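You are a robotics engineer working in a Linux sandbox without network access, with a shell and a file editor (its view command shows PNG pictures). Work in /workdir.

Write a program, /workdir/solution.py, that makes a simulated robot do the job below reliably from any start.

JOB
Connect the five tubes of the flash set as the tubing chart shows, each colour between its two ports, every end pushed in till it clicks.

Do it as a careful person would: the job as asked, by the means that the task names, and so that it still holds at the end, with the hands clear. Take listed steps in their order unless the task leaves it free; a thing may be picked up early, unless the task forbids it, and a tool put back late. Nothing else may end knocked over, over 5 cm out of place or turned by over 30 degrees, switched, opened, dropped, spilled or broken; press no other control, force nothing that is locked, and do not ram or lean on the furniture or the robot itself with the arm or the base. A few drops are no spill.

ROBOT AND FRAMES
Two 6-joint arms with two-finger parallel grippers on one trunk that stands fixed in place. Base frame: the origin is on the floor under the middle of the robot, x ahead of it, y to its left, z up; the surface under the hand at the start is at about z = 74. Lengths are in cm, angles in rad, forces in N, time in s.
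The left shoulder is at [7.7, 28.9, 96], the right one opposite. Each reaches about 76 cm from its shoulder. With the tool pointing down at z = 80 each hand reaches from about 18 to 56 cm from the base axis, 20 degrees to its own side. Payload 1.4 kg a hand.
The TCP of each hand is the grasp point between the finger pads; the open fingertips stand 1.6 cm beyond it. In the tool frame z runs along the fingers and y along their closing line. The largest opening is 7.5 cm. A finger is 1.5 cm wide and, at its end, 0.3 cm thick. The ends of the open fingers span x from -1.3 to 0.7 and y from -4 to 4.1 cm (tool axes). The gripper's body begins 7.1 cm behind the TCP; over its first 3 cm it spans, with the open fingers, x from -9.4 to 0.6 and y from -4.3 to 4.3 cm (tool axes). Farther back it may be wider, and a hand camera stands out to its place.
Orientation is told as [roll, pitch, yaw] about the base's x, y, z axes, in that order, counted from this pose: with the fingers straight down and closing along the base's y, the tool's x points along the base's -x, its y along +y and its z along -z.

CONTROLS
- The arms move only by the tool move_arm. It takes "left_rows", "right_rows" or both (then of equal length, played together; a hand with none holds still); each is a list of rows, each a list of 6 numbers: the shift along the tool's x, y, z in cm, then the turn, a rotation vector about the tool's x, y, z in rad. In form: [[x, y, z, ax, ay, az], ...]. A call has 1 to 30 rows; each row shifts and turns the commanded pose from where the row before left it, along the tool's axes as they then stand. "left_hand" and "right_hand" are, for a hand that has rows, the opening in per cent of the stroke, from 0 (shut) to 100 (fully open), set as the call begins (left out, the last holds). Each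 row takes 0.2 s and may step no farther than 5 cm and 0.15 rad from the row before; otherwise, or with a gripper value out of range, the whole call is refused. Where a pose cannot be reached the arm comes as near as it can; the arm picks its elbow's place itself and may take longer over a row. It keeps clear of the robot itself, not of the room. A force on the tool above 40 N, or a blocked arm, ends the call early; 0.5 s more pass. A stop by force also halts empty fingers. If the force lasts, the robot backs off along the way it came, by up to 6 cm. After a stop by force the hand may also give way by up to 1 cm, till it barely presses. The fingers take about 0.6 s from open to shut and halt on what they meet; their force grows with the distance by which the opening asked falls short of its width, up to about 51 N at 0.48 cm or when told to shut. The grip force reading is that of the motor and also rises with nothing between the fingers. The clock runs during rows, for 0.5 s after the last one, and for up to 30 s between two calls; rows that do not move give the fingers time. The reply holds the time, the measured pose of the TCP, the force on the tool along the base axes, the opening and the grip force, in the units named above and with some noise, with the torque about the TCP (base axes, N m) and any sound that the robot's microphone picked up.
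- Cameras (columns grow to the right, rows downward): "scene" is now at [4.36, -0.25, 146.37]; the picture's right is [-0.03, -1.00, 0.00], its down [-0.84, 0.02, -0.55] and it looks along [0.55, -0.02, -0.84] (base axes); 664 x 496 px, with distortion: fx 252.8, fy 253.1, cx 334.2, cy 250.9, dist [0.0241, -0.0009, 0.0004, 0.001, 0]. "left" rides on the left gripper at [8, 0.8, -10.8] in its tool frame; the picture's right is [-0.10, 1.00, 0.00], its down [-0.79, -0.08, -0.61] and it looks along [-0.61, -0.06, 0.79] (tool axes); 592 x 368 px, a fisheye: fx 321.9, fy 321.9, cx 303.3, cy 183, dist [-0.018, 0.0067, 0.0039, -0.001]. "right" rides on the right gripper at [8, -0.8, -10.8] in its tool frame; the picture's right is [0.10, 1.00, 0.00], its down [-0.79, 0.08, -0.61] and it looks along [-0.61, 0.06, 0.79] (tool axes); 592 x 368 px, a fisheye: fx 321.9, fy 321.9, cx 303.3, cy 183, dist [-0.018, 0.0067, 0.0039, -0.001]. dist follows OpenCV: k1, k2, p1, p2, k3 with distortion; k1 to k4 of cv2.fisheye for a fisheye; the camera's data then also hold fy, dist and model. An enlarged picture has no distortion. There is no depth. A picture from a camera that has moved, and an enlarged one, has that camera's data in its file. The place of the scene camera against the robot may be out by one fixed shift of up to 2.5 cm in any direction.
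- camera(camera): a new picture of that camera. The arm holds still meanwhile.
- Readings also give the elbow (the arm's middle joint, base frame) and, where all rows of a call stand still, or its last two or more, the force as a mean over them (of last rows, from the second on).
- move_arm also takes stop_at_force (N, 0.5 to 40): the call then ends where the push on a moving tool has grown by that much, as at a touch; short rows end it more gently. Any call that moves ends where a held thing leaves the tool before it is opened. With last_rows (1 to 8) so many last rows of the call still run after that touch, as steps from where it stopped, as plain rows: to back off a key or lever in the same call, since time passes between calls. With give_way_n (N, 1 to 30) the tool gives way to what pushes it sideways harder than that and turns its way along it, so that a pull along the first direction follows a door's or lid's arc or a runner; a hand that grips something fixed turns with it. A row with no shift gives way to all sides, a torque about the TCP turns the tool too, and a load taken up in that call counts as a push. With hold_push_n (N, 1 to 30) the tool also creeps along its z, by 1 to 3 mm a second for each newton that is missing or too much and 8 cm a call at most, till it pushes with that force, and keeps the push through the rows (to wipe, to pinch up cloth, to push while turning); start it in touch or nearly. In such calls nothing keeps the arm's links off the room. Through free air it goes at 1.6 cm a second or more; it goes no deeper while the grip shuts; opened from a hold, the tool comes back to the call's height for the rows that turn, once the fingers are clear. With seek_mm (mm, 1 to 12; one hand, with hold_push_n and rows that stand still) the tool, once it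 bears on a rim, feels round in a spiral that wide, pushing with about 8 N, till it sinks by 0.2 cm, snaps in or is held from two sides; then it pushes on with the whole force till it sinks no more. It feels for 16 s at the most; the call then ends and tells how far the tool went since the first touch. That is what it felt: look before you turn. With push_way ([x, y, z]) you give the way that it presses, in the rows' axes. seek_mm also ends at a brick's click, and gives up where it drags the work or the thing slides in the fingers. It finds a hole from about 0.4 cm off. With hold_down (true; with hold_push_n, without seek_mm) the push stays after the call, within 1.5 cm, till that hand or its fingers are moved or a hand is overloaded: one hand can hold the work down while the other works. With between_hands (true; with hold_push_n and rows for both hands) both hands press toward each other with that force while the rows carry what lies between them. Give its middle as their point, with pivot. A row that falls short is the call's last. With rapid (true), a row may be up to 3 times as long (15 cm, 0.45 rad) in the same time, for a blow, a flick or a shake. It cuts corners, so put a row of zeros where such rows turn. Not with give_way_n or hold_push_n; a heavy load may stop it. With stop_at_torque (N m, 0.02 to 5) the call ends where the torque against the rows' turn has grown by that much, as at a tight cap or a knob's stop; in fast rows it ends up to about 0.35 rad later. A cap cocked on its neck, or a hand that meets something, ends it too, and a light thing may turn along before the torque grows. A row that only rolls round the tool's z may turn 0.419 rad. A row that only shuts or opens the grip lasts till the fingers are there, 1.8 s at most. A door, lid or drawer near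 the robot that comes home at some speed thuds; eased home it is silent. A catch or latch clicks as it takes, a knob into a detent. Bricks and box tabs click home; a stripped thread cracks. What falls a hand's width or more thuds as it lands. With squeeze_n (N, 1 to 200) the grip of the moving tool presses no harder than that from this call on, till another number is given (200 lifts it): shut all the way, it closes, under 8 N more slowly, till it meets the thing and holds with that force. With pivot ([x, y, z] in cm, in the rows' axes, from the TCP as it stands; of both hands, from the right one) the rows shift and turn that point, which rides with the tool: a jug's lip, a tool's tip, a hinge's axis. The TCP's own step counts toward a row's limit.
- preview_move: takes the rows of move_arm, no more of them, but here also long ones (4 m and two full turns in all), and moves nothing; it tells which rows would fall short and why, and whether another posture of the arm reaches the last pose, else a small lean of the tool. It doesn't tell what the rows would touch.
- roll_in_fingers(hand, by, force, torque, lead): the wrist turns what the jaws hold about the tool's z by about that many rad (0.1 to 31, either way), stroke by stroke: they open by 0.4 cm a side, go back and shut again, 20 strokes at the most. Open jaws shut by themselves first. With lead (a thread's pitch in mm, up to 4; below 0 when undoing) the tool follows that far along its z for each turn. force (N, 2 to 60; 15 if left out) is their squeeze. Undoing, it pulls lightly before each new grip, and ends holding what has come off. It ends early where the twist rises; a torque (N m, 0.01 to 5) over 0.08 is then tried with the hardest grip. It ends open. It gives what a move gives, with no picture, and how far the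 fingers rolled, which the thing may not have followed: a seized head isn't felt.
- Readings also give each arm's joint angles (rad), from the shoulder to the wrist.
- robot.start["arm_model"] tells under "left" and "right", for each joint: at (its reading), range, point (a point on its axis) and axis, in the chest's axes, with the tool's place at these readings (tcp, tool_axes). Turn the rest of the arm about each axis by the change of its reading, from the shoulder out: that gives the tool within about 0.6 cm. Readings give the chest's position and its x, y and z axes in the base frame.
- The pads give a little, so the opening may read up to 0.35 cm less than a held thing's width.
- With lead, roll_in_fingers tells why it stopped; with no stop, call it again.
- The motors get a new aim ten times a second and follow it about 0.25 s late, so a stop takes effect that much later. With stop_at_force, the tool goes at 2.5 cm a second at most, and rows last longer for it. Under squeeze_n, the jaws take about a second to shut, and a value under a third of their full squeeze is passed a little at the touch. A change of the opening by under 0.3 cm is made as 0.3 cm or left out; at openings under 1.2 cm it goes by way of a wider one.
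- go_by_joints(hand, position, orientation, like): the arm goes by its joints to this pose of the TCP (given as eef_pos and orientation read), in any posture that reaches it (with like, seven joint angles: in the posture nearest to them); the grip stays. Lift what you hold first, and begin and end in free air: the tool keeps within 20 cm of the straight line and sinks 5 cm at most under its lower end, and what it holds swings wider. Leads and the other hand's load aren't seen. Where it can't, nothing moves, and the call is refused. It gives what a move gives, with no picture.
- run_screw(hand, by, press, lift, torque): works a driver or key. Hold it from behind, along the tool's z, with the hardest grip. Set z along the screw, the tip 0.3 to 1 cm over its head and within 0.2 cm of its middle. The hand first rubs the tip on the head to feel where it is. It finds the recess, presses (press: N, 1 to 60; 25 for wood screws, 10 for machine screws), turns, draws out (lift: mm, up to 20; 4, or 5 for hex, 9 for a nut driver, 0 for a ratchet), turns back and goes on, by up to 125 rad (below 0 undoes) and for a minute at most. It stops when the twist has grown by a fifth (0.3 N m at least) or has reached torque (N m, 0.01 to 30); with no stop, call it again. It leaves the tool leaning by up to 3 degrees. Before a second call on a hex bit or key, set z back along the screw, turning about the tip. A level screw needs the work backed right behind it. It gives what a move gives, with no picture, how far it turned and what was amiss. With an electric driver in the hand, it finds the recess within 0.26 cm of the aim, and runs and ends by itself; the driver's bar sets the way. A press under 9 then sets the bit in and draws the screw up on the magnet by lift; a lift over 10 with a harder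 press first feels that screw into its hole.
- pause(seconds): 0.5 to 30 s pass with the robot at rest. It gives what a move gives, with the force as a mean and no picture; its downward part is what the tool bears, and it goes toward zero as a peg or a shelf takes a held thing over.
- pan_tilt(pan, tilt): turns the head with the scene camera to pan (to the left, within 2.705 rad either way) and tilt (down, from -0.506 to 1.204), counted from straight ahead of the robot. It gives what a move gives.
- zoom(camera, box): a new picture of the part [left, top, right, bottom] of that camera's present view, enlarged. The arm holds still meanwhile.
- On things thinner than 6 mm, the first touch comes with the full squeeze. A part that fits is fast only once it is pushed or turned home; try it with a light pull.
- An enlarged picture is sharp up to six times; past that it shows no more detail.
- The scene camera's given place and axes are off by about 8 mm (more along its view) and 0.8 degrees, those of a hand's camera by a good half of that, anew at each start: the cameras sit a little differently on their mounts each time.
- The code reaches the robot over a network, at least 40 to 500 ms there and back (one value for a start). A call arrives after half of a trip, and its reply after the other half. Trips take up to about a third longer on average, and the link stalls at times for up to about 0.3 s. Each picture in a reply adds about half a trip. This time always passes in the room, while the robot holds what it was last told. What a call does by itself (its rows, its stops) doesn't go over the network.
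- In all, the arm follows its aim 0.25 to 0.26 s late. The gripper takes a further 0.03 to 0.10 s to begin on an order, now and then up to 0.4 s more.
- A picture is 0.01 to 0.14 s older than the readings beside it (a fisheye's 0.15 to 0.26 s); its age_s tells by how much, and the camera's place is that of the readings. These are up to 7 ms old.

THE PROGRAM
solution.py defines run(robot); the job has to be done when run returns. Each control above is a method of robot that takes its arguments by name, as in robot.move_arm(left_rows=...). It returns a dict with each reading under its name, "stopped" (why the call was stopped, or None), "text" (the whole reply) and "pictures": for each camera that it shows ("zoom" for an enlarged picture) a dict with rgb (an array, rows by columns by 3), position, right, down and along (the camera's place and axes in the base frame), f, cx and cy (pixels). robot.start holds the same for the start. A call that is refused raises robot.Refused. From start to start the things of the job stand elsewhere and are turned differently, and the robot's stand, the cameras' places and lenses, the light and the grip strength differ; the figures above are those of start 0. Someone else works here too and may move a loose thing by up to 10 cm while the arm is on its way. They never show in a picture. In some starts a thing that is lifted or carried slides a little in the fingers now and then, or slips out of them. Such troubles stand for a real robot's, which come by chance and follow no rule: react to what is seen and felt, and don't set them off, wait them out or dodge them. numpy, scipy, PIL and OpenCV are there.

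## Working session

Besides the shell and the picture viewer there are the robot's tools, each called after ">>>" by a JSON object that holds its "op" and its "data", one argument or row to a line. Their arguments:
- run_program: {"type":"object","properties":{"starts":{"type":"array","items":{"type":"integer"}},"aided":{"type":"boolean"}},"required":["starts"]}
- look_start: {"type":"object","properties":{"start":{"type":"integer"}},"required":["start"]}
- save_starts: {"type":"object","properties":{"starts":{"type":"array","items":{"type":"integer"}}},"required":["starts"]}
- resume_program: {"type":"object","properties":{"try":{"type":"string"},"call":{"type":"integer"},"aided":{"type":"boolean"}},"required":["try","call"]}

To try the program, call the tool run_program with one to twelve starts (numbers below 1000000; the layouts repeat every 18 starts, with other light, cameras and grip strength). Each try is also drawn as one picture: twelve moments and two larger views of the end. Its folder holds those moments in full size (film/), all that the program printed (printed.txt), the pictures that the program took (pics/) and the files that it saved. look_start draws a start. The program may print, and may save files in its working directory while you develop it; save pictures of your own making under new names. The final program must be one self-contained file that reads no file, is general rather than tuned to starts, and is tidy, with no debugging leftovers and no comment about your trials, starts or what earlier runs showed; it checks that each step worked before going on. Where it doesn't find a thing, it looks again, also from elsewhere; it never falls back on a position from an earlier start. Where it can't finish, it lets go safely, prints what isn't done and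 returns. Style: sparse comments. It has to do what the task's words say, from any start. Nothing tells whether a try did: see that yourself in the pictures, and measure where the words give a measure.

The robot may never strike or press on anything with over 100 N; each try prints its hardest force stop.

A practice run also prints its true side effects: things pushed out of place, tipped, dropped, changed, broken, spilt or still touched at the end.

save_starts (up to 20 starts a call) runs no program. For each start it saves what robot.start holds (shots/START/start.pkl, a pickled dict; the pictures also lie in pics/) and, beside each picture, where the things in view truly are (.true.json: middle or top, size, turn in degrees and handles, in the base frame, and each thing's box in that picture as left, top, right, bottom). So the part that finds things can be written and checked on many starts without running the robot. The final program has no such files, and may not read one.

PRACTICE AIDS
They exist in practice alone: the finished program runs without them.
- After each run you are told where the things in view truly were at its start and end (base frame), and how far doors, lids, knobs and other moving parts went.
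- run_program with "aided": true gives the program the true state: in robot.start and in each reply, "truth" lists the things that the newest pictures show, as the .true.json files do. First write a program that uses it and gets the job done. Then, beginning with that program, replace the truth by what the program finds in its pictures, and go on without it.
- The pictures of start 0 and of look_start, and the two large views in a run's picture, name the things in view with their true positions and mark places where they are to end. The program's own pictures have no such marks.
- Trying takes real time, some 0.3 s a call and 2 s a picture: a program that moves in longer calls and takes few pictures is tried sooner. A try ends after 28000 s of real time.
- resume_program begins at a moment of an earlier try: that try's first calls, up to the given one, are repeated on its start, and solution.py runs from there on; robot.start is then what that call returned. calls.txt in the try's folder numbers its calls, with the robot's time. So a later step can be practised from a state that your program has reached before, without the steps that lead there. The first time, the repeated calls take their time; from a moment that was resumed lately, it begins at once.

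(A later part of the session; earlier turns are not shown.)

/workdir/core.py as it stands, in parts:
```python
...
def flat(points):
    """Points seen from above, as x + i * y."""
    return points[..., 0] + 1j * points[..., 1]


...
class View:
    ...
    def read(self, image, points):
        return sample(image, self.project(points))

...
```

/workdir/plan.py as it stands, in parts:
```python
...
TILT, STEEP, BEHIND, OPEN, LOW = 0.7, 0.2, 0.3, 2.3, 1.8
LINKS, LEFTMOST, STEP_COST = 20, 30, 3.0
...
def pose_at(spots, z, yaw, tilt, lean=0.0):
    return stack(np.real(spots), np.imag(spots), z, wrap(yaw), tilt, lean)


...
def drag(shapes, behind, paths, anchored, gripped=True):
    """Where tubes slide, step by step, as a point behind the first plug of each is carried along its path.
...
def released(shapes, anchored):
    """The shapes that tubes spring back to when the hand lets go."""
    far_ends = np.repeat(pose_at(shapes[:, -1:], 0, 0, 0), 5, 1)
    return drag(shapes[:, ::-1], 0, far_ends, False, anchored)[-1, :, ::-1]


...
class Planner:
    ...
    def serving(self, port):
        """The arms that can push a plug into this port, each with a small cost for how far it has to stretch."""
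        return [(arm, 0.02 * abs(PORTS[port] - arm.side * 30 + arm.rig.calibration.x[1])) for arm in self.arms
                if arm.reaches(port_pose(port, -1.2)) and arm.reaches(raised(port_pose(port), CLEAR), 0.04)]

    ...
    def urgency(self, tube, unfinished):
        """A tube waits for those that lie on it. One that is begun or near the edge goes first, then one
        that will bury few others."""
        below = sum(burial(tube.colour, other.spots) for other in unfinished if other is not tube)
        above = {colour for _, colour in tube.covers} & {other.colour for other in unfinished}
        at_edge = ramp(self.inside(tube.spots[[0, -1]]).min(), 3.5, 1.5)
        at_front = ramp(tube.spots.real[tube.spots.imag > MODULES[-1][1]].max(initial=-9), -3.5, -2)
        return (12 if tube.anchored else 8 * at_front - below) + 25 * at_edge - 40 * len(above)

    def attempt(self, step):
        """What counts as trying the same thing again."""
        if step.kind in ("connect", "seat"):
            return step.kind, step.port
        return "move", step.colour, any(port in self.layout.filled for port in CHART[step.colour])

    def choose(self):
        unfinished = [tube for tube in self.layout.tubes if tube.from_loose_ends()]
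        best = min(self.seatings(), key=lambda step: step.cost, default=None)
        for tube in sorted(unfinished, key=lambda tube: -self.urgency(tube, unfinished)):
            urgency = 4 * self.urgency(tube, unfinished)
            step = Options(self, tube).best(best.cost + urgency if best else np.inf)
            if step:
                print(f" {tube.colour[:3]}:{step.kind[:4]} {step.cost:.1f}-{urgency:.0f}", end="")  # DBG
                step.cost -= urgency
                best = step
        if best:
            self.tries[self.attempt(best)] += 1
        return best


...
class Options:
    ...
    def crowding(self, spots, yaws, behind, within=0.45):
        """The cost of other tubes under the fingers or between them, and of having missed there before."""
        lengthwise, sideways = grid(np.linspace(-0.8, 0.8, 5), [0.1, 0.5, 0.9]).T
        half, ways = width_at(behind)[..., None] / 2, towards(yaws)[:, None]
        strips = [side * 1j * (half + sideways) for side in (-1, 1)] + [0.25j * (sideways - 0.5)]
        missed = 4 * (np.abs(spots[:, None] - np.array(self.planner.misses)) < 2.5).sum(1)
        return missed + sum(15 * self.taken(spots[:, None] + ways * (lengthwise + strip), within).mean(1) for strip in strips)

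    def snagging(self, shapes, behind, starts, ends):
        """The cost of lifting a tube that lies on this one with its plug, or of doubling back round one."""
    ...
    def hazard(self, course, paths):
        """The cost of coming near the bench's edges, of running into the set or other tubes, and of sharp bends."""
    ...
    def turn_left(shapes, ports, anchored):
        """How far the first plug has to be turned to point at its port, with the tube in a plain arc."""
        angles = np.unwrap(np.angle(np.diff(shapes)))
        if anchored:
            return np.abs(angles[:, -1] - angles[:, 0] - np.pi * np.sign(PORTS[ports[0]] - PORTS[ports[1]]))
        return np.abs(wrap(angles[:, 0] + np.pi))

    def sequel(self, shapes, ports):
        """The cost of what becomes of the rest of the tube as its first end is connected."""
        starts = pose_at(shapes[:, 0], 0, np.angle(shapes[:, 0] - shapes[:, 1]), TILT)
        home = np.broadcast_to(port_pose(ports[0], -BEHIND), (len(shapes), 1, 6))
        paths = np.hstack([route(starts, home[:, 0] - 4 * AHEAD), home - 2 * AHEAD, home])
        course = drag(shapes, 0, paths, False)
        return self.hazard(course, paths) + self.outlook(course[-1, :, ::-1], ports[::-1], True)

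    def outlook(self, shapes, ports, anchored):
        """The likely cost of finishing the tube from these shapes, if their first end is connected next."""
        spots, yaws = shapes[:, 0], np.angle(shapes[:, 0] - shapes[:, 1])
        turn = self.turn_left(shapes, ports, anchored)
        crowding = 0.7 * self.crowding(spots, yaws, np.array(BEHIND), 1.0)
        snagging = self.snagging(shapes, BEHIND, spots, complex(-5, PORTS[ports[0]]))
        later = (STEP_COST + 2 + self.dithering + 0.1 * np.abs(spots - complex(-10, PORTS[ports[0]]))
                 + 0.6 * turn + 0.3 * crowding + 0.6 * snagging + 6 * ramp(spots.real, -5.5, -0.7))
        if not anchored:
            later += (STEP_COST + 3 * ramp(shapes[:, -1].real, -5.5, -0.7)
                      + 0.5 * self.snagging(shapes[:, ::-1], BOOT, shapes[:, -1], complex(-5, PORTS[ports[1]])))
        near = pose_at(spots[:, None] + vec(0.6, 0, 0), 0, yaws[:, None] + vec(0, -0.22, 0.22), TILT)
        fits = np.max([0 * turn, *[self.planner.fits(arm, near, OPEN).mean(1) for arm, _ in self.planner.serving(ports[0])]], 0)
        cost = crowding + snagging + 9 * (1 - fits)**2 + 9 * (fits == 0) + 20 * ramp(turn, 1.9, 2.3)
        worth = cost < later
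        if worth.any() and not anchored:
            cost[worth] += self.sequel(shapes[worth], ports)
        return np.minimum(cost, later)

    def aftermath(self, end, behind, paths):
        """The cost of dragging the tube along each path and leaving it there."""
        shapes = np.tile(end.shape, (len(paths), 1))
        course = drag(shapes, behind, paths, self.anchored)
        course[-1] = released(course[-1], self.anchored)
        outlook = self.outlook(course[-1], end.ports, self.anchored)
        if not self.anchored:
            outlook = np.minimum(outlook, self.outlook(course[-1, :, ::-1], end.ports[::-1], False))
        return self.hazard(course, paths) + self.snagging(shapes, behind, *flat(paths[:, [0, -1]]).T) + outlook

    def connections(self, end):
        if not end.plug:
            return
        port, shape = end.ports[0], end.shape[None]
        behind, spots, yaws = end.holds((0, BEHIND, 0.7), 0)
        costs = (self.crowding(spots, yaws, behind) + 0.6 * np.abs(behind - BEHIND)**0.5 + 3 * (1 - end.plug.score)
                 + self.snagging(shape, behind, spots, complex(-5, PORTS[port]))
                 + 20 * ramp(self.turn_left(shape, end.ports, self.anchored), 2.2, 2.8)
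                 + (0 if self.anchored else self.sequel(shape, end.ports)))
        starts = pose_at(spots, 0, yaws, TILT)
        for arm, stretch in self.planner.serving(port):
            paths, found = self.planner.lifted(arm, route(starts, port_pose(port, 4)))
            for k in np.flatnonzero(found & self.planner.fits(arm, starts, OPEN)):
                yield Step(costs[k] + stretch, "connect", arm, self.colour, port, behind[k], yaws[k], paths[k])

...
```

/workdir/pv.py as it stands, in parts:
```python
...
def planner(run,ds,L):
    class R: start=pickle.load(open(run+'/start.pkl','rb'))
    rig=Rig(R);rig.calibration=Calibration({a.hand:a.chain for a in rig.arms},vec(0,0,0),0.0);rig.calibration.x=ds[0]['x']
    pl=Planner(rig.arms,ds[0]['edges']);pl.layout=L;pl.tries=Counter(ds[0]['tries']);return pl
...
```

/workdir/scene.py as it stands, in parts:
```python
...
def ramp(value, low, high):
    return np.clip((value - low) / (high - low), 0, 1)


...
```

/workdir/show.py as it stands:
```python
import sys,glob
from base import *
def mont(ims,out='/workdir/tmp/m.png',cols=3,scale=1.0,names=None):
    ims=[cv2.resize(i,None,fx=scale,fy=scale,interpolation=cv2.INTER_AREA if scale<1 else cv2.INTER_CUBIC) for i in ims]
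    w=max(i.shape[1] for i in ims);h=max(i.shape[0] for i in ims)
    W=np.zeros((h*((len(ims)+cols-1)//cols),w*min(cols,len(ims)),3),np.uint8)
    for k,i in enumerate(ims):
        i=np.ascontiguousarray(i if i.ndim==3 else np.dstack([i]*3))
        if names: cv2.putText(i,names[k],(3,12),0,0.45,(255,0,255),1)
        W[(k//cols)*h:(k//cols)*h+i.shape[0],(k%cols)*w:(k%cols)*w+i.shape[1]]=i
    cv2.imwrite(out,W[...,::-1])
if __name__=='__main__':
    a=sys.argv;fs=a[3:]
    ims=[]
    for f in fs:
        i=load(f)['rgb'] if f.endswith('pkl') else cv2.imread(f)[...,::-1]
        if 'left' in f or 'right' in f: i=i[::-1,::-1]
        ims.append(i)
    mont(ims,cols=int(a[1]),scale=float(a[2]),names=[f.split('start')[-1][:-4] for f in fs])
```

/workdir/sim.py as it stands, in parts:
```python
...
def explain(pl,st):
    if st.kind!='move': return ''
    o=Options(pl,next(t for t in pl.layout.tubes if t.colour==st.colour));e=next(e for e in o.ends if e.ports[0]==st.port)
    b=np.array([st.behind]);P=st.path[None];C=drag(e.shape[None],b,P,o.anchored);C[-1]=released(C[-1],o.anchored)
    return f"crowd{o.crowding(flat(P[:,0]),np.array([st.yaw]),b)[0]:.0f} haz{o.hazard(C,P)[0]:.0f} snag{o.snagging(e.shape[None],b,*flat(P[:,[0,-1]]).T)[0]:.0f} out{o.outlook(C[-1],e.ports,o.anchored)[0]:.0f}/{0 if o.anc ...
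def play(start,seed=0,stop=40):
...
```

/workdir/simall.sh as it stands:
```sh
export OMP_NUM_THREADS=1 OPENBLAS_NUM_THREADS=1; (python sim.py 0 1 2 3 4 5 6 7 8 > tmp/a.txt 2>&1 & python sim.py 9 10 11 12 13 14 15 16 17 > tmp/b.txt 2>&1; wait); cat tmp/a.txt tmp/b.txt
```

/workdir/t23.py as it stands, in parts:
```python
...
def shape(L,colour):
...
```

View /workdir/tmp/m.png

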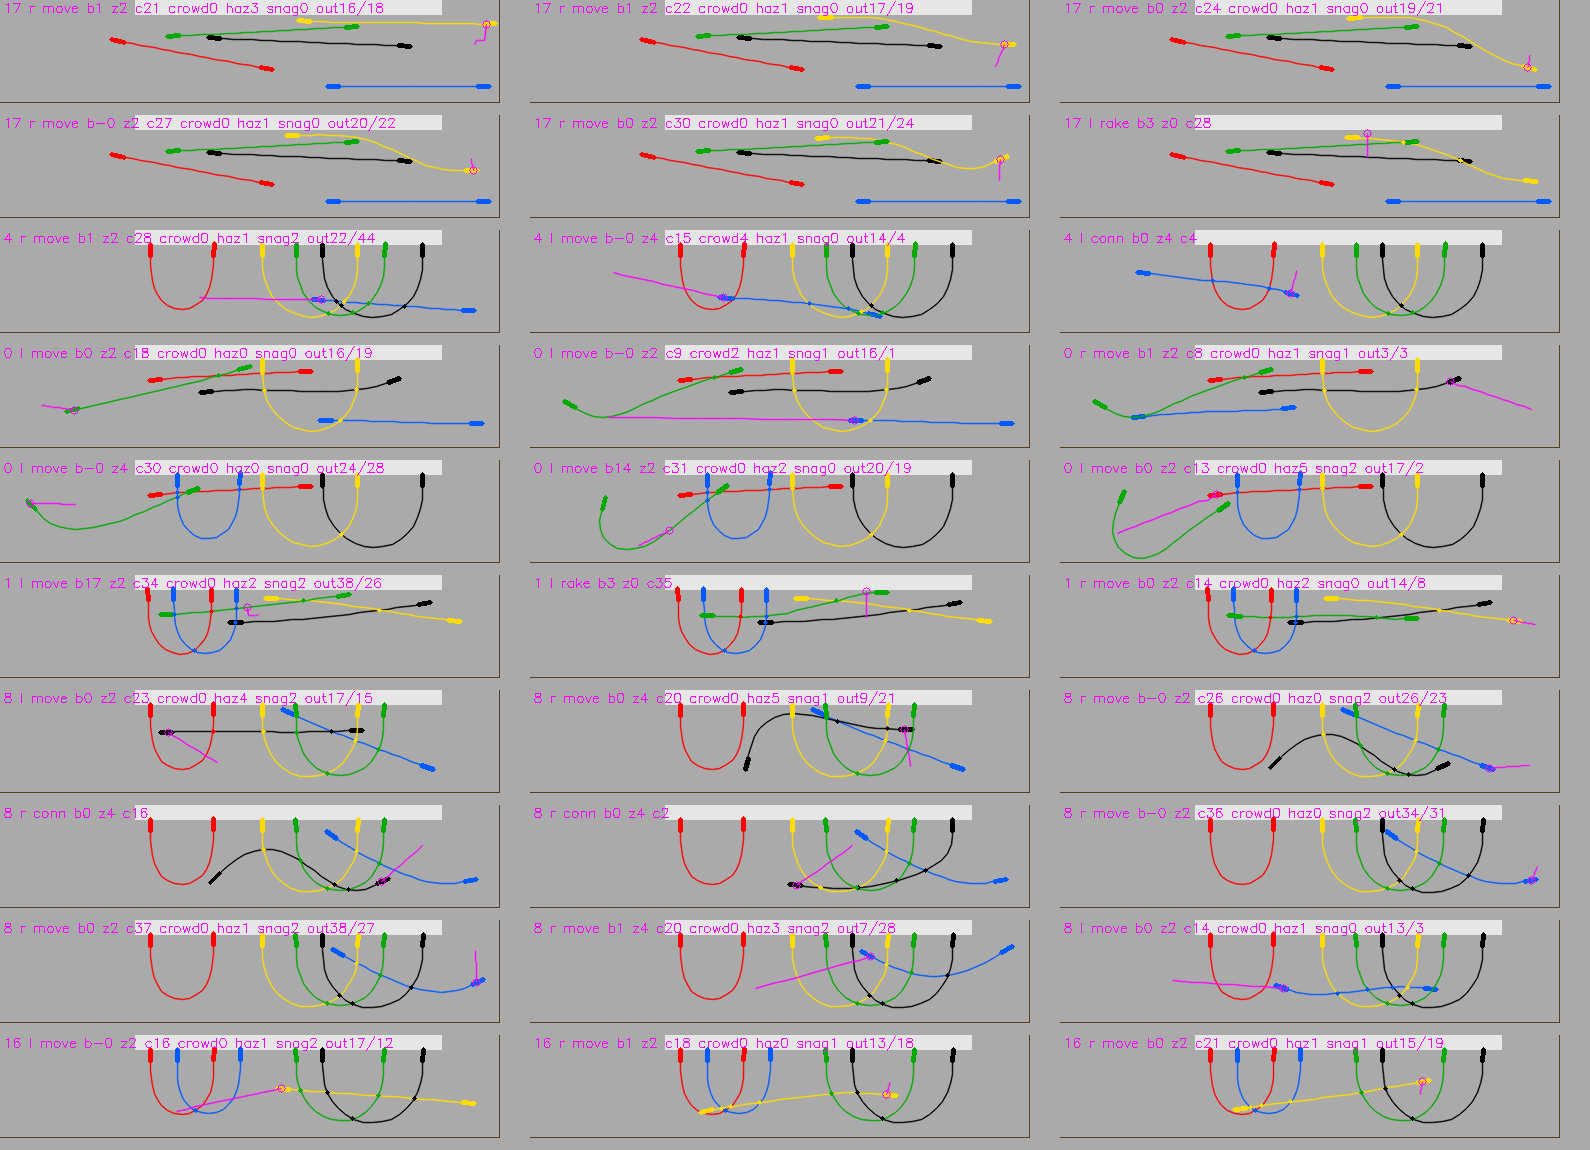

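```bash
cd /workdir; python - <<'E'
s=open('plan.py').read()
def rep(a,b):
    global s
    assert s.count(a)==1,(a,s.count(a));s=s.replace(a,b)
def between(a,b,new):
    global s
    i,j=s.index(a),s.index(b);s=s[:i]+new+s[j:]
between('''    def outlook(self''','''    def connections(self''','''    def outlook(self, shapes, ports, anchored):
        """The likely cost of finishing the tube from these shapes, with or without moving it first."""
        offset = shapes.imag.mean(1) - (PORTS[ports[0]] + PORTS[ports[1]]) / 2
        later = STEP_COST * (2 - anchored) + 4 + self.dithering + 0.15 * np.abs(offset)
        sides, costs = [(shapes, ports), (shapes[:, ::-1], ports[::-1])][:2 - anchored], []
        for side, (port, other) in sides:
            spots, yaws = side[:, 0], np.angle(side[:, 0] - side[:, 1])
            turn = self.turn_left(side, (port, other), anchored)
            trouble = (0.7 * self.crowding(spots, yaws, np.array(BEHIND), 1.0)
                       + self.snagging(side, BEHIND, spots, complex(-5, PORTS[port])))
            leading = 1 if anchored else 0.2 + 0.7 * ramp(offset * np.sign(PORTS[other] - PORTS[port]), -10, 10)
            later = later + leading * (0.7 * trouble + turn + 16 * ramp(spots.real, -5, -0.7))
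            near = pose_at(spots[:, None] + vec(0.6, 0, 0), 0, yaws[:, None] + vec(0, -0.22, 0.22), TILT)
            fits = np.max([0 * turn, *[self.planner.fits(arm, near, OPEN).mean(1) for arm, _ in self.planner.serving(port)]], 0)
            costs.append(trouble + 9 * (1 - fits)**2 + 99 * (fits == 0) + 40 * ramp(turn, 1.9, 2.5))
        for (side, its_ports), cost in zip(sides, costs):
            worth = cost < later
            if worth.any() and not anchored:
                cost[worth] += self.sequel(side[worth], its_ports)
            later = np.minimum(later, cost)
        return later

    def aftermath(self, end, behind, paths):
        """The cost of dragging the tube along each path and leaving it there; more if nothing is gained."""
        shapes = np.tile(end.shape, (len(paths), 1))
        course = drag(shapes, behind, paths, self.anchored)
        course[-1] = released(course[-1], self.anchored)
        before, *after = self.outlook(np.vstack([end.shape, course[-1]]), end.ports, self.anchored)
        return (self.hazard(course, paths) + self.snagging(shapes, behind, *flat(paths[:, [0, -1]]).T)
                + after + 8 * ramp(after - before, -5, 0))

''')
rep("urgency = 4 * self.urgency","urgency = 2 * self.urgency")
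between("        at_front = ramp(","    def attempt(self",'''        return (15 if tube.anchored else -below) + 25 * at_edge - 40 * len(above)

''')
open('plan.py','w').write(s)
s=open('sim.py').read()
rep("/{0 if o.anchored else o.outlook(C[-1,:,::-1],e.ports[::-1],False)[0]:.0f}"," was{o.outlook(e.shape[None],e.ports,o.anchored)[0]:.0f}")
open('sim.py','w').write(s)
E
bash simall.sh
```

```text
0 18 33s 4.1 bm bC bC ym11 yr yC yC km kC kC gm28 gm16 gm13 rm rC rC gC gC
1 16 23s 3.8 rC rC bm bC bC gr34 ym12 ym yC yC gm29 gC gC km16 kC12 kC
2 16 21s 3.3 gm rC rC gC gC km22 bt19 bt15 bC bC kC kC yr24 ym19 yC11 yC
3 14 28s 2.3 yC!2.3 yC rm11 rC rC gm11 gC gC bm17 bC bC km32 kC kC
4 15 35s 4.7 ym yC10 yC rC rC gm14 gC gC bm25 bm11 bC bC km16 kC kC
5 16 33s 3.9 yr15 yC yC gC gC rm rm rC rC bm12 bC bt bC km17 kC kC
6 16 34s 4.0 bm ym yC yC km13 kt12 kC kC bC bC gm17 rC rC gm10 gC gC
7 18 33s 3.2 bm gm gC gC bC bC rm10 rC rC ym13 yC yC kt34 km20 km14 kC kt10 kC
8 17 34s 3.4 rC rC ym10 yC yC gm10 gC gC km24 km19 kC kC bm36 bm28 bm11 bC bC
9 17 44s 3.3 ym15 ym yC yC rm rC rC bm11 km11 kC kC gm14 gC gC bm bC bC
10 17 31s 4.6 rC rC km11 kC kC ym12 yt19 yC yC bm16 bC bt bC gr34 gm22 gC12 gC
11 16 26s 3.0 rm rC rC bm10 gm bC bC gC gC yt16 yC yC kr27 km16 kC13 kC
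12 15 20s 6.0 km16 rC rC kC kC gm12 gC gC yr24 ym20 yC yC bm25 bC bC
13 16 30s 4.2 rm rC rC km kC kC bt17 bm bC bC ym14 yC yC gm21 gC gC
14 17 23s 4.2 gm rm rC rC gC gC yr16 yC10 yC br31 bm13 bC10 bC kt33 km25 kC kC
15 14 29s 2.9 ym9 yC yC rC rC km kC kC gm18 bm14 bC bC gC9 gC
16 16 28s 2.9 gm rC rC bm gC gC bm10 bC bC yC12 yC kr33 kt34 km10 kC kC
17 15 29s 2.1 yr31!2.1 yC20 ym yC rC rC bm15 bC bC km kC kC gm17 gC9 gC
```

```bash
cd /workdir; ls; wc -l core.py scene.py plan.py job.py dev.py solution.py
```

```text
__pycache__
base.py
core.py
dev.py
exp8.py
exp9.py
hs.py
job.py
lg.py
mont.py
panel.py
pics
plan.py
pv.py
runs
scene.py
shots
show.py
sim.py
simall.sh
solution.py
start0
t1.py
t10.py
t11.py
t12.py
t13.py
t14.py
t15.py
t16.py
t17.py
t18.py
t19.py
t2.py
t20.py
t21.py
t22.py
t23.py
t24.py
t25.py
t26.py
t27.py
t28.py
t29.py
t3.py
t30.py
t31.py
t32.py
t33.py
t4.py
t5.py
t6.py
t7.py
t8.py
t9.py
tmp
  603 core.py
  337 scene.py
  426 plan.py
  304 job.py
   35 dev.py
    1 solution.py
 1706 total
```

```bash
cd /workdir; cat job.py
```

```text
from plan import *

FRONT_VIEW = [100, 30, 510, 300]


class Job:
    HEAD_AIMS = [(0.0, 1.0), (0.3, 0.95), (-0.3, 0.95), (0.0, 0.8)]
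    PORT_AIMS = [(0, -0.05), (0, -0.24), (-0.17, -0.1), (0.17, -0.1), (0, 0.14)]

    def __init__(self, robot):
        self.rig = Rig(robot)
        self.scene = View(robot.start["pictures"]["scene"])
        self.head_aims = list(self.HEAD_AIMS)
        self.scene_pose, self.planner, self.filled = None, None, set()

    def overview(self):
        boxes = [self.scene.box(grid([27, 60], [y - 22, y + 22], [BENCH_Z])) for y in (40, 0, -40)]
        return [View(self.rig.zoom("scene", box)) for box in boxes]

    def look_elsewhere(self):
        """Turns the head to an aim that it has not had yet."""
        if not self.head_aims:
            raise Halted("nothing more can be seen to do")
        pan, tilt = self.head_aims.pop(0)
        self.rig.call("pan_tilt", pan=pan, tilt=tilt)
        before, self.scene = self.scene, View(self.rig.call("camera", camera="scene")["pictures"]["scene"])
        if self.scene_pose:
            (R, t), back = self.scene_pose, rot(-self.rig.calibration.x[3] * Z)
            prior = self.scene.at(back @ self.scene.R @ before.R.T @ back.T @ R, t + back @ (self.scene.t - before.t))
            views = [view.at(prior.R, prior.t) for view in self.overview()]
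            self.scene_pose = fit_front(views, prior, (0.3, 0.015), (1.0, 0.5, 0.3, 0.15, 0.1))[:2]

    def find_set(self):
        for arm in self.rig.arms:
            arm.park()
        while not (found := locate_set(views := self.overview())):
            self.look_elsewhere()
        origin, yaw, *self.scene_pose = found
        self.rig.calibration = Calibration({a.hand: a.chain for a in self.rig.arms}, origin, yaw)
        plan = Plan([v.at(*self.scene_pose) for v in views], (-30, -90), (0, 30))
        edges = (plan.x[plan.plain[:, 300:900].mean(1) > 0.5, 0].min(),
                 plan.y[0, plan.plain[150:290].mean(0) > 0.5].min())
        self.planner = Planner(self.rig.arms, edges)

    def calibrate(self, arm):
        """Looks at the set's front from several poses to learn where the hand truly is."""
        calibration, views, readings = self.rig.calibration, [], []
        for y, x, z, yaw, tilt in [(14, -11, 9, 0, 0.6), (22, -8, 6, 0, 0.7), (8, -7, 5, 0, 0.7), (-4, -8, 6, -0.5, 0.5),
                                   (2, -9, 6, 0.6, 0.5), (14, -10, 9, 0, 0.2), (20, -8, 6, -0.8, 0.6)]:
            pose = vec(x, np.clip(arm.side * y - calibration.x[1], -54, -3), z, arm.side * yaw, tilt, 0)
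            if not arm.reaches(pose):
                continue
            if views:
                arm.move(pose, rest=2)
            else:
                arm.reach_out(pose, STROKE)
            views.append(arm.look(FRONT_VIEW))
            readings.append(arm.reading())
            self.sight(arm, views[-1], readings[-1], 3.0 if calibration.sightings_of(arm.hand) else 6.0)
        if len(calibration.sightings_of(arm.hand)) < 3:
            raise Halted(f"the {arm.hand} hand's camera does not see the ports")
        shift = find_fingertips(views, arm.sense("finger_gap"))
        if np.linalg.norm(arm.shift + shift) > 2:
            raise Halted(f"the {arm.hand} hand's camera does not see the fingertips")
        arm.shift = arm.shift + shift
        calibration.sightings = [s for s in calibration.sightings if s[0] != arm.hand]
        for view, reading in zip(views, readings):
            self.sight(arm, view.at(*arm.mount()), reading, 3.0)
        print(arm.hand, len(calibration.sightings_of(arm.hand)), len(views), arm.shift, calibration.x[:4], self.planner.edges)  # DBG

    def sight(self, arm, view, reading, reach):
        """Adds what a hand's picture shows of the set's front to the calibration."""
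        p, R = self.rig.calibration.true_pose(arm.hand, *reading)
        R, t, information, count = sight_front(view.at(R @ view.R, p + R @ view.t), reach, (reach / 3, 0.05))
        if count > 40:
            self.rig.calibration.add(arm.hand, reading, (view.R, view.t), R, t, information)

    def tip_error(self, arm):
        """How far the fingertips are seen to be from where the calibration puts them."""
        view = arm.look(FRONT_VIEW)
        prior = arm.in_set(view)
        R, t, information, count = fit_front([prior], prior, (0.35, 0.03))
        if count < 40:
            return np.zeros(3)
        self.rig.calibration.add(arm.hand, arm.reading(), arm.mount(), R, t, information)
        return t + R @ view.R.T @ (TIP - view.t) - arm.tip()

    def survey(self):
        plan = Plan([v.at(*self.scene_pose) for v in self.overview()], (-22, -78), (10, 36))
        self.planner.layout = layout = Layout(plan, self.planner.edges, self.filled)
        print(*[f"({p} gone)" for p in self.filled - set(layout.filled)], *[f"({p} out {o:.2f})" for p, o in layout.filled.items() if o > PROUD or p not in self.filled], end="")  # DBG
        self.filled = set(layout.filled)
        print(*[t.colour[:3] + "".join(f"({e.centre.real:.0f},{e.centre.imag:.0f},{np.degrees(e.yaw):.0f})" if isinstance(e, Plug) else "(?)" if e is None else "" for e in t.ends) + "".join("<" + c[:3] for _, c in t.covers) for t in layout.tubes if t.from_loose_ends()]) if 0 else 0  # DBG

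    def look_again(self, arm, step):
        """The shift and turn of the place to be taken from where it was, as the hand's camera sees it."""
        (p, R), spot, way = arm.frame(), flat(step.path[0]), towards(step.yaw)
        view = arm.in_set(arm.look_at(R.T @ (upright(spot, RADIUS) - p), 5))
        plan = Plan([view], step.path[0, :2] - 6, step.path[0, :2] + 6)
        if step.behind < BODY:
            centre = spot + step.behind * way
            pose, score = climb(partial(plan.likeness, step.colour), [centre.real, centre.imag, step.yaw],
                                (0.5, 0.5, 0.1), 7, 300)
            shift, turn = flat(pose) - step.behind * towards(pose[2]) - spot, wrap(pose[2] - step.yaw)
        else:
            sideways = np.linspace(-0.9, 0.9, 19)
            spots = upright(spot + way * (np.linspace(-1, 1, 9) + 1j * sideways[:, None]), 0.25)
            shows = plan.read(plan.tubes[step.colour], on_level(plan.eye, spots, RADIUS)).mean(1)
            shows = ndimage.uniform_filter1d(shows, 5)
            shift, turn, score = 1j * way * sideways[(shows - 0.1 * np.abs(sideways)).argmax()], 0, shows.max()
        print(f" seen {abs(shift):.2f},{turn:.2f}|{score:.2f}", end="")  # DBG
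        if score < 0.5 or abs(shift) > 1.5:
            raise Halted(f"the {step.colour} tube is not where it was")
        return pose_at(shift, 0, turn, 0)

    def close_on(self, arm, step):
        gap = arm.grip(0)
        if not -0.42 < gap - width_at(step.behind) < 0.2:
            print(" gap", gap, end="")  # DBG
            raise Halted(f"the fingers did not close on the {step.colour} tube")

    def take(self, step):
        """Grips the tube and lifts it to the height of its path."""
        arm, pose, gap = step.arm, raised(step.path[0], 0), width_at(step.behind) + 1
        hover = np.r_[pose[:2], 6, pose[3], min(pose[4], 0.45), pose[5]]
        arm.reach_out(hover if self.planner.fits(arm, hover, gap) else raised(pose, CLEAR), gap)
        pose = pose + self.look_again(arm, step)
        if self.planner.room(pose, gap) < 0.1 or not arm.reaches(pose, 0.02):
            raise Halted("there is no room for the hand")
        arm.move(raised(pose, 5), raised(pose, 2.1), step=2, rest=1)
        arm.settle(0.1, 2)
        height = arm.touch_down()
        print(" down", np.round(arm.tip() - pose[:3], 2), f'F{arm.sense("mean force")[2]:.0f}', end="")  # DBG
        if height > 0.95:
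            raise Halted("the fingers landed on something")
        if arm.sense("mean force")[2] > 9:
            arm.nudge(0.12 * Z)
        self.close_on(arm, step)
        return raised(pose, step.path[0, 2])

    def carry(self, arm, poses):
        gap = arm.sense("finger_gap")
        arm.move(*poses, step=2.5, turn=0.12, rest=2)
        if arm.sense("finger_gap") < min(0.6 * gap, gap - 0.08):
            raise Halted("the tube slipped out")

    def put_down(self, arm, gap):
        arm.nudge((0.5 - arm.tip()[2]) * Z, step=0.4, rest=1)
        arm.grip(gap + 0.3)

    def move(self, step):
        self.carry(step.arm, [self.take(step), *step.path[1:], raised(step.path[-1], LOW)])
        self.put_down(step.arm, width_at(step.behind) + 1)

    def rake(self, step):
        arm, start, end = step.arm, step.path[0], step.path[-1]
        arm.reach_out(raised(start, CLEAR) - AHEAD, 0)
        arm.move(raised(start, 2.1) - 0.3 * AHEAD, step=1.5, rest=1)
        arm.goal = raised(start, 2.1)
        arm.settle(0.1, 2)
        arm.goal = raised(end, arm.touch_down())
        print(" down", np.round(arm.tip() - start[:3], 2), arm.sense("mean force"), end="")  # DBG
        arm.nudge((end[0] - start[0]) * X + 0.08 * Z, step=0.6, rest=1)

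    def held(self, arm, step):
        """The nose and the axis of the plug between the fingers, in the hand's frame."""
        axes = attitude(0, TILT).T
        centre = TIP + axes @ vec(step.behind, 0, 0.55)
        view = arm.look_at(centre, 2.2)
        for guess in (0, 0.4, -0.35):
            middle, axis, score = fit_held(view, centre + guess * axes[:, 2], axes)
            print(f" held p{-np.degrees(axis @ axes[:, 2]):.0f}|{score:.2f}", end="")  # DBG
            if score > 0.33:
                return middle + NOSE * axis, axis
        if self.planner.tries[self.planner.attempt(step)] < 3:
            raise Halted("the plug does not show well between the fingers")
        return centre + NOSE * axes[:, 0], axes[:, 0]

    def connect(self, step):
        arm, port, planner = step.arm, step.port, self.planner
        ready = port_pose(port, 4)
        self.carry(arm, [self.take(step), *step.path[1:], ready])
        for dy, dz in self.PORT_AIMS:
            nose, axis = self.held(arm, step)
            level = attitude(0, TILT) @ axis
            tilt = TILT - np.arcsin(level[2])
            pose = vec(0, 0, 0, -np.angle(flat(level)), np.clip(tilt, 0.6, 0.92), 0)
            error = self.tip_error(arm)
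            pose[:3] = vec(-0.5, PORTS[port] + dy, PORT_Z + dz) - attitude(*pose[3:]) @ (nose - TIP) - error
            home = pose + 1.4 * AHEAD
            if abs(tilt - pose[4]) > 0.06 or planner.room(home, 1.3) < 0 or not arm.reaches(home, 0.02):
                raise Halted("the plug sits askew in the fingers")
            arm.move(pose - 0.7 * AHEAD, pose, step=0.8, rest=1)
            arm.settle(0.06)
            entered = self.push(arm, nose, 0.5, 20)
            if self.rig.heard("snap", "click"):
                self.filled.add(port)
                arm.grip(2.6)
                return
            self.carry(arm, [pose - AHEAD, ready])
            if entered:
                break
        raise Halted(f"the {step.colour} plug did not click into {port}")

    def seat(self, step):
        arm, pose = step.arm, step.path[0]
        arm.reach_out(raised(pose, 7) - 2 * AHEAD, OPEN)
        pose = pose - np.r_[self.tip_error(arm), 0, 0, 0]
        arm.move(raised(pose, 5), pose, step=1.2, rest=1)
        arm.settle(0.08)
        self.close_on(arm, step)
        nose = TIP + attitude(0, TILT).T @ vec(BEHIND + NOSE, 0, 0.5)
        self.push(arm, nose, 0, 20 if self.planner.layout.filled[step.port] > 0.35 else 14)
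        arm.grip(2.6)

    def push(self, arm, nose, clearance, most):
        """Pushes the held plug ahead, ever harder till it clicks, and eases off. False if it stays on the rim."""
        (p, R), lag, start = arm.aim, arm.aim[0] - arm.reading()[0], arm.tip()[0]
        ahead = heading(self.rig.calibration.x[3])

        def lean(force, dip=0.0):
            point, turned = p + R @ nose + (arm.tip()[0] - start - 0.025 * force + 0.15) * ahead, rot(-dip * Y) @ R
            arm.press((point - turned @ nose, turned), nose, force * ahead)

        self.rig.sounds.clear()
        arm.drive([(p + (clearance + 0.1) * ahead, R)], step=0.3, rest=1)
        depths = []
        for force, dip in [(2, 0), (5, 0), (8, 0), (11, 0), (13.5, 0), (16, 0), (18, 0), (18, 0.06), (20, 0.06)]:
            if force > most or self.rig.heard("snap", "click"):
                break
            lean(force, dip)
            depths.append(arm.tip()[0] - start - clearance)
            if clearance and force == 8 and depths[-1] - depths[0] < 0.27 and depths[-1] < 0.45:
                print(" rim", np.array(depths), end="")  # DBG
                arm.drive([(p + clearance * ahead, R)], step=1.0, rest=1)
                return False
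        print(f" push {len(depths)}:{depths[-1] if depths else 0:.2f}", *self.rig.sounds, end="")  # DBG
        lean(6)
        arm.drive([(arm.reading()[0] + lag, R)], step=0.8, rest=1)
        return True

    def let_go(self, arm):
        """Lays down whatever the hand holds, clear of the set, and opens."""
        if arm.goal is None or not arm.shut:
            return
        pose = arm.pose()
        if pose[2] > 1.0 and arm.sense("finger_gap") > 0.08:
            clear = np.r_[min(pose[0], -6.5), pose[1:4], min(pose[4], TILT), pose[5]]
            arm.move(clear, raised(clear, 1.8), step=1, rest=1)
            self.put_down(arm, OPEN)
        else:
            arm.grip(max(arm.sense("finger_gap") + 0.6, 1.3))

    def withdraw(self, arm):
        """Frees the hand and parks it."""
        for _ in range(4):
            try:
                self.let_go(arm)
                return arm.park()
            except Halted:
                print("  (withdraw halted)", end="")  # DBG
                with suppress(Halted):
                    arm.grip(OPEN)
                    arm.nudge(2 * Z - X, step=1, rest=1)
        raise Halted(f"the {arm.hand} arm is caught")

    def perform(self, action, arm, *arguments):
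        """Whether the action went through; the arm is parked in either case."""
        try:
            action(*arguments)
            return True
        except Halted as reason:
            print(f"\n  HALTED {str(reason)[:90]}", end="")  # DBG
            return False
        finally:
            self.withdraw(arm)
            print()  # DBG

    def work(self):
        self.find_set()
        for arm in self.rig.arms:
            if not any(self.perform(self.calibrate, arm, arm) for _ in range(3)):
                raise Halted(f"the {arm.hand} hand could not be located")
        self.survey()
        for _ in range(60):
            if not self.planner.layout.undone():
                return
            step = self.planner.choose()
            if step is None:
                self.look_elsewhere()
            else:
                print(f"\n[{self.rig.state['time_s']:.0f}] {step.arm.hand[0]} {step.kind} {step.colour} b{step.behind:.1f}", step.path[0, [0, 1, 3]].round(1), step.port if step.kind in ("connect", "seat") else step.path[-1, [0, 1, 3, 2]].round(1), end="")  # DBG
                done = self.perform(getattr(self, step.kind), step.arm, step)
                self.planner.misses = [] if done else [*self.planner.misses, flat(step.path[0])]
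            self.survey()

    def run(self):
        try:
            self.work()
        except Halted as reason:
            print(f"Stopped: {reason}.")
        layout = self.planner and self.planner.layout
        undone = layout.undone() if layout else list(PORTS)
        print(f"Not done, no plug is home in: {', '.join(undone)}." if undone else "All five tubes are connected.")
```

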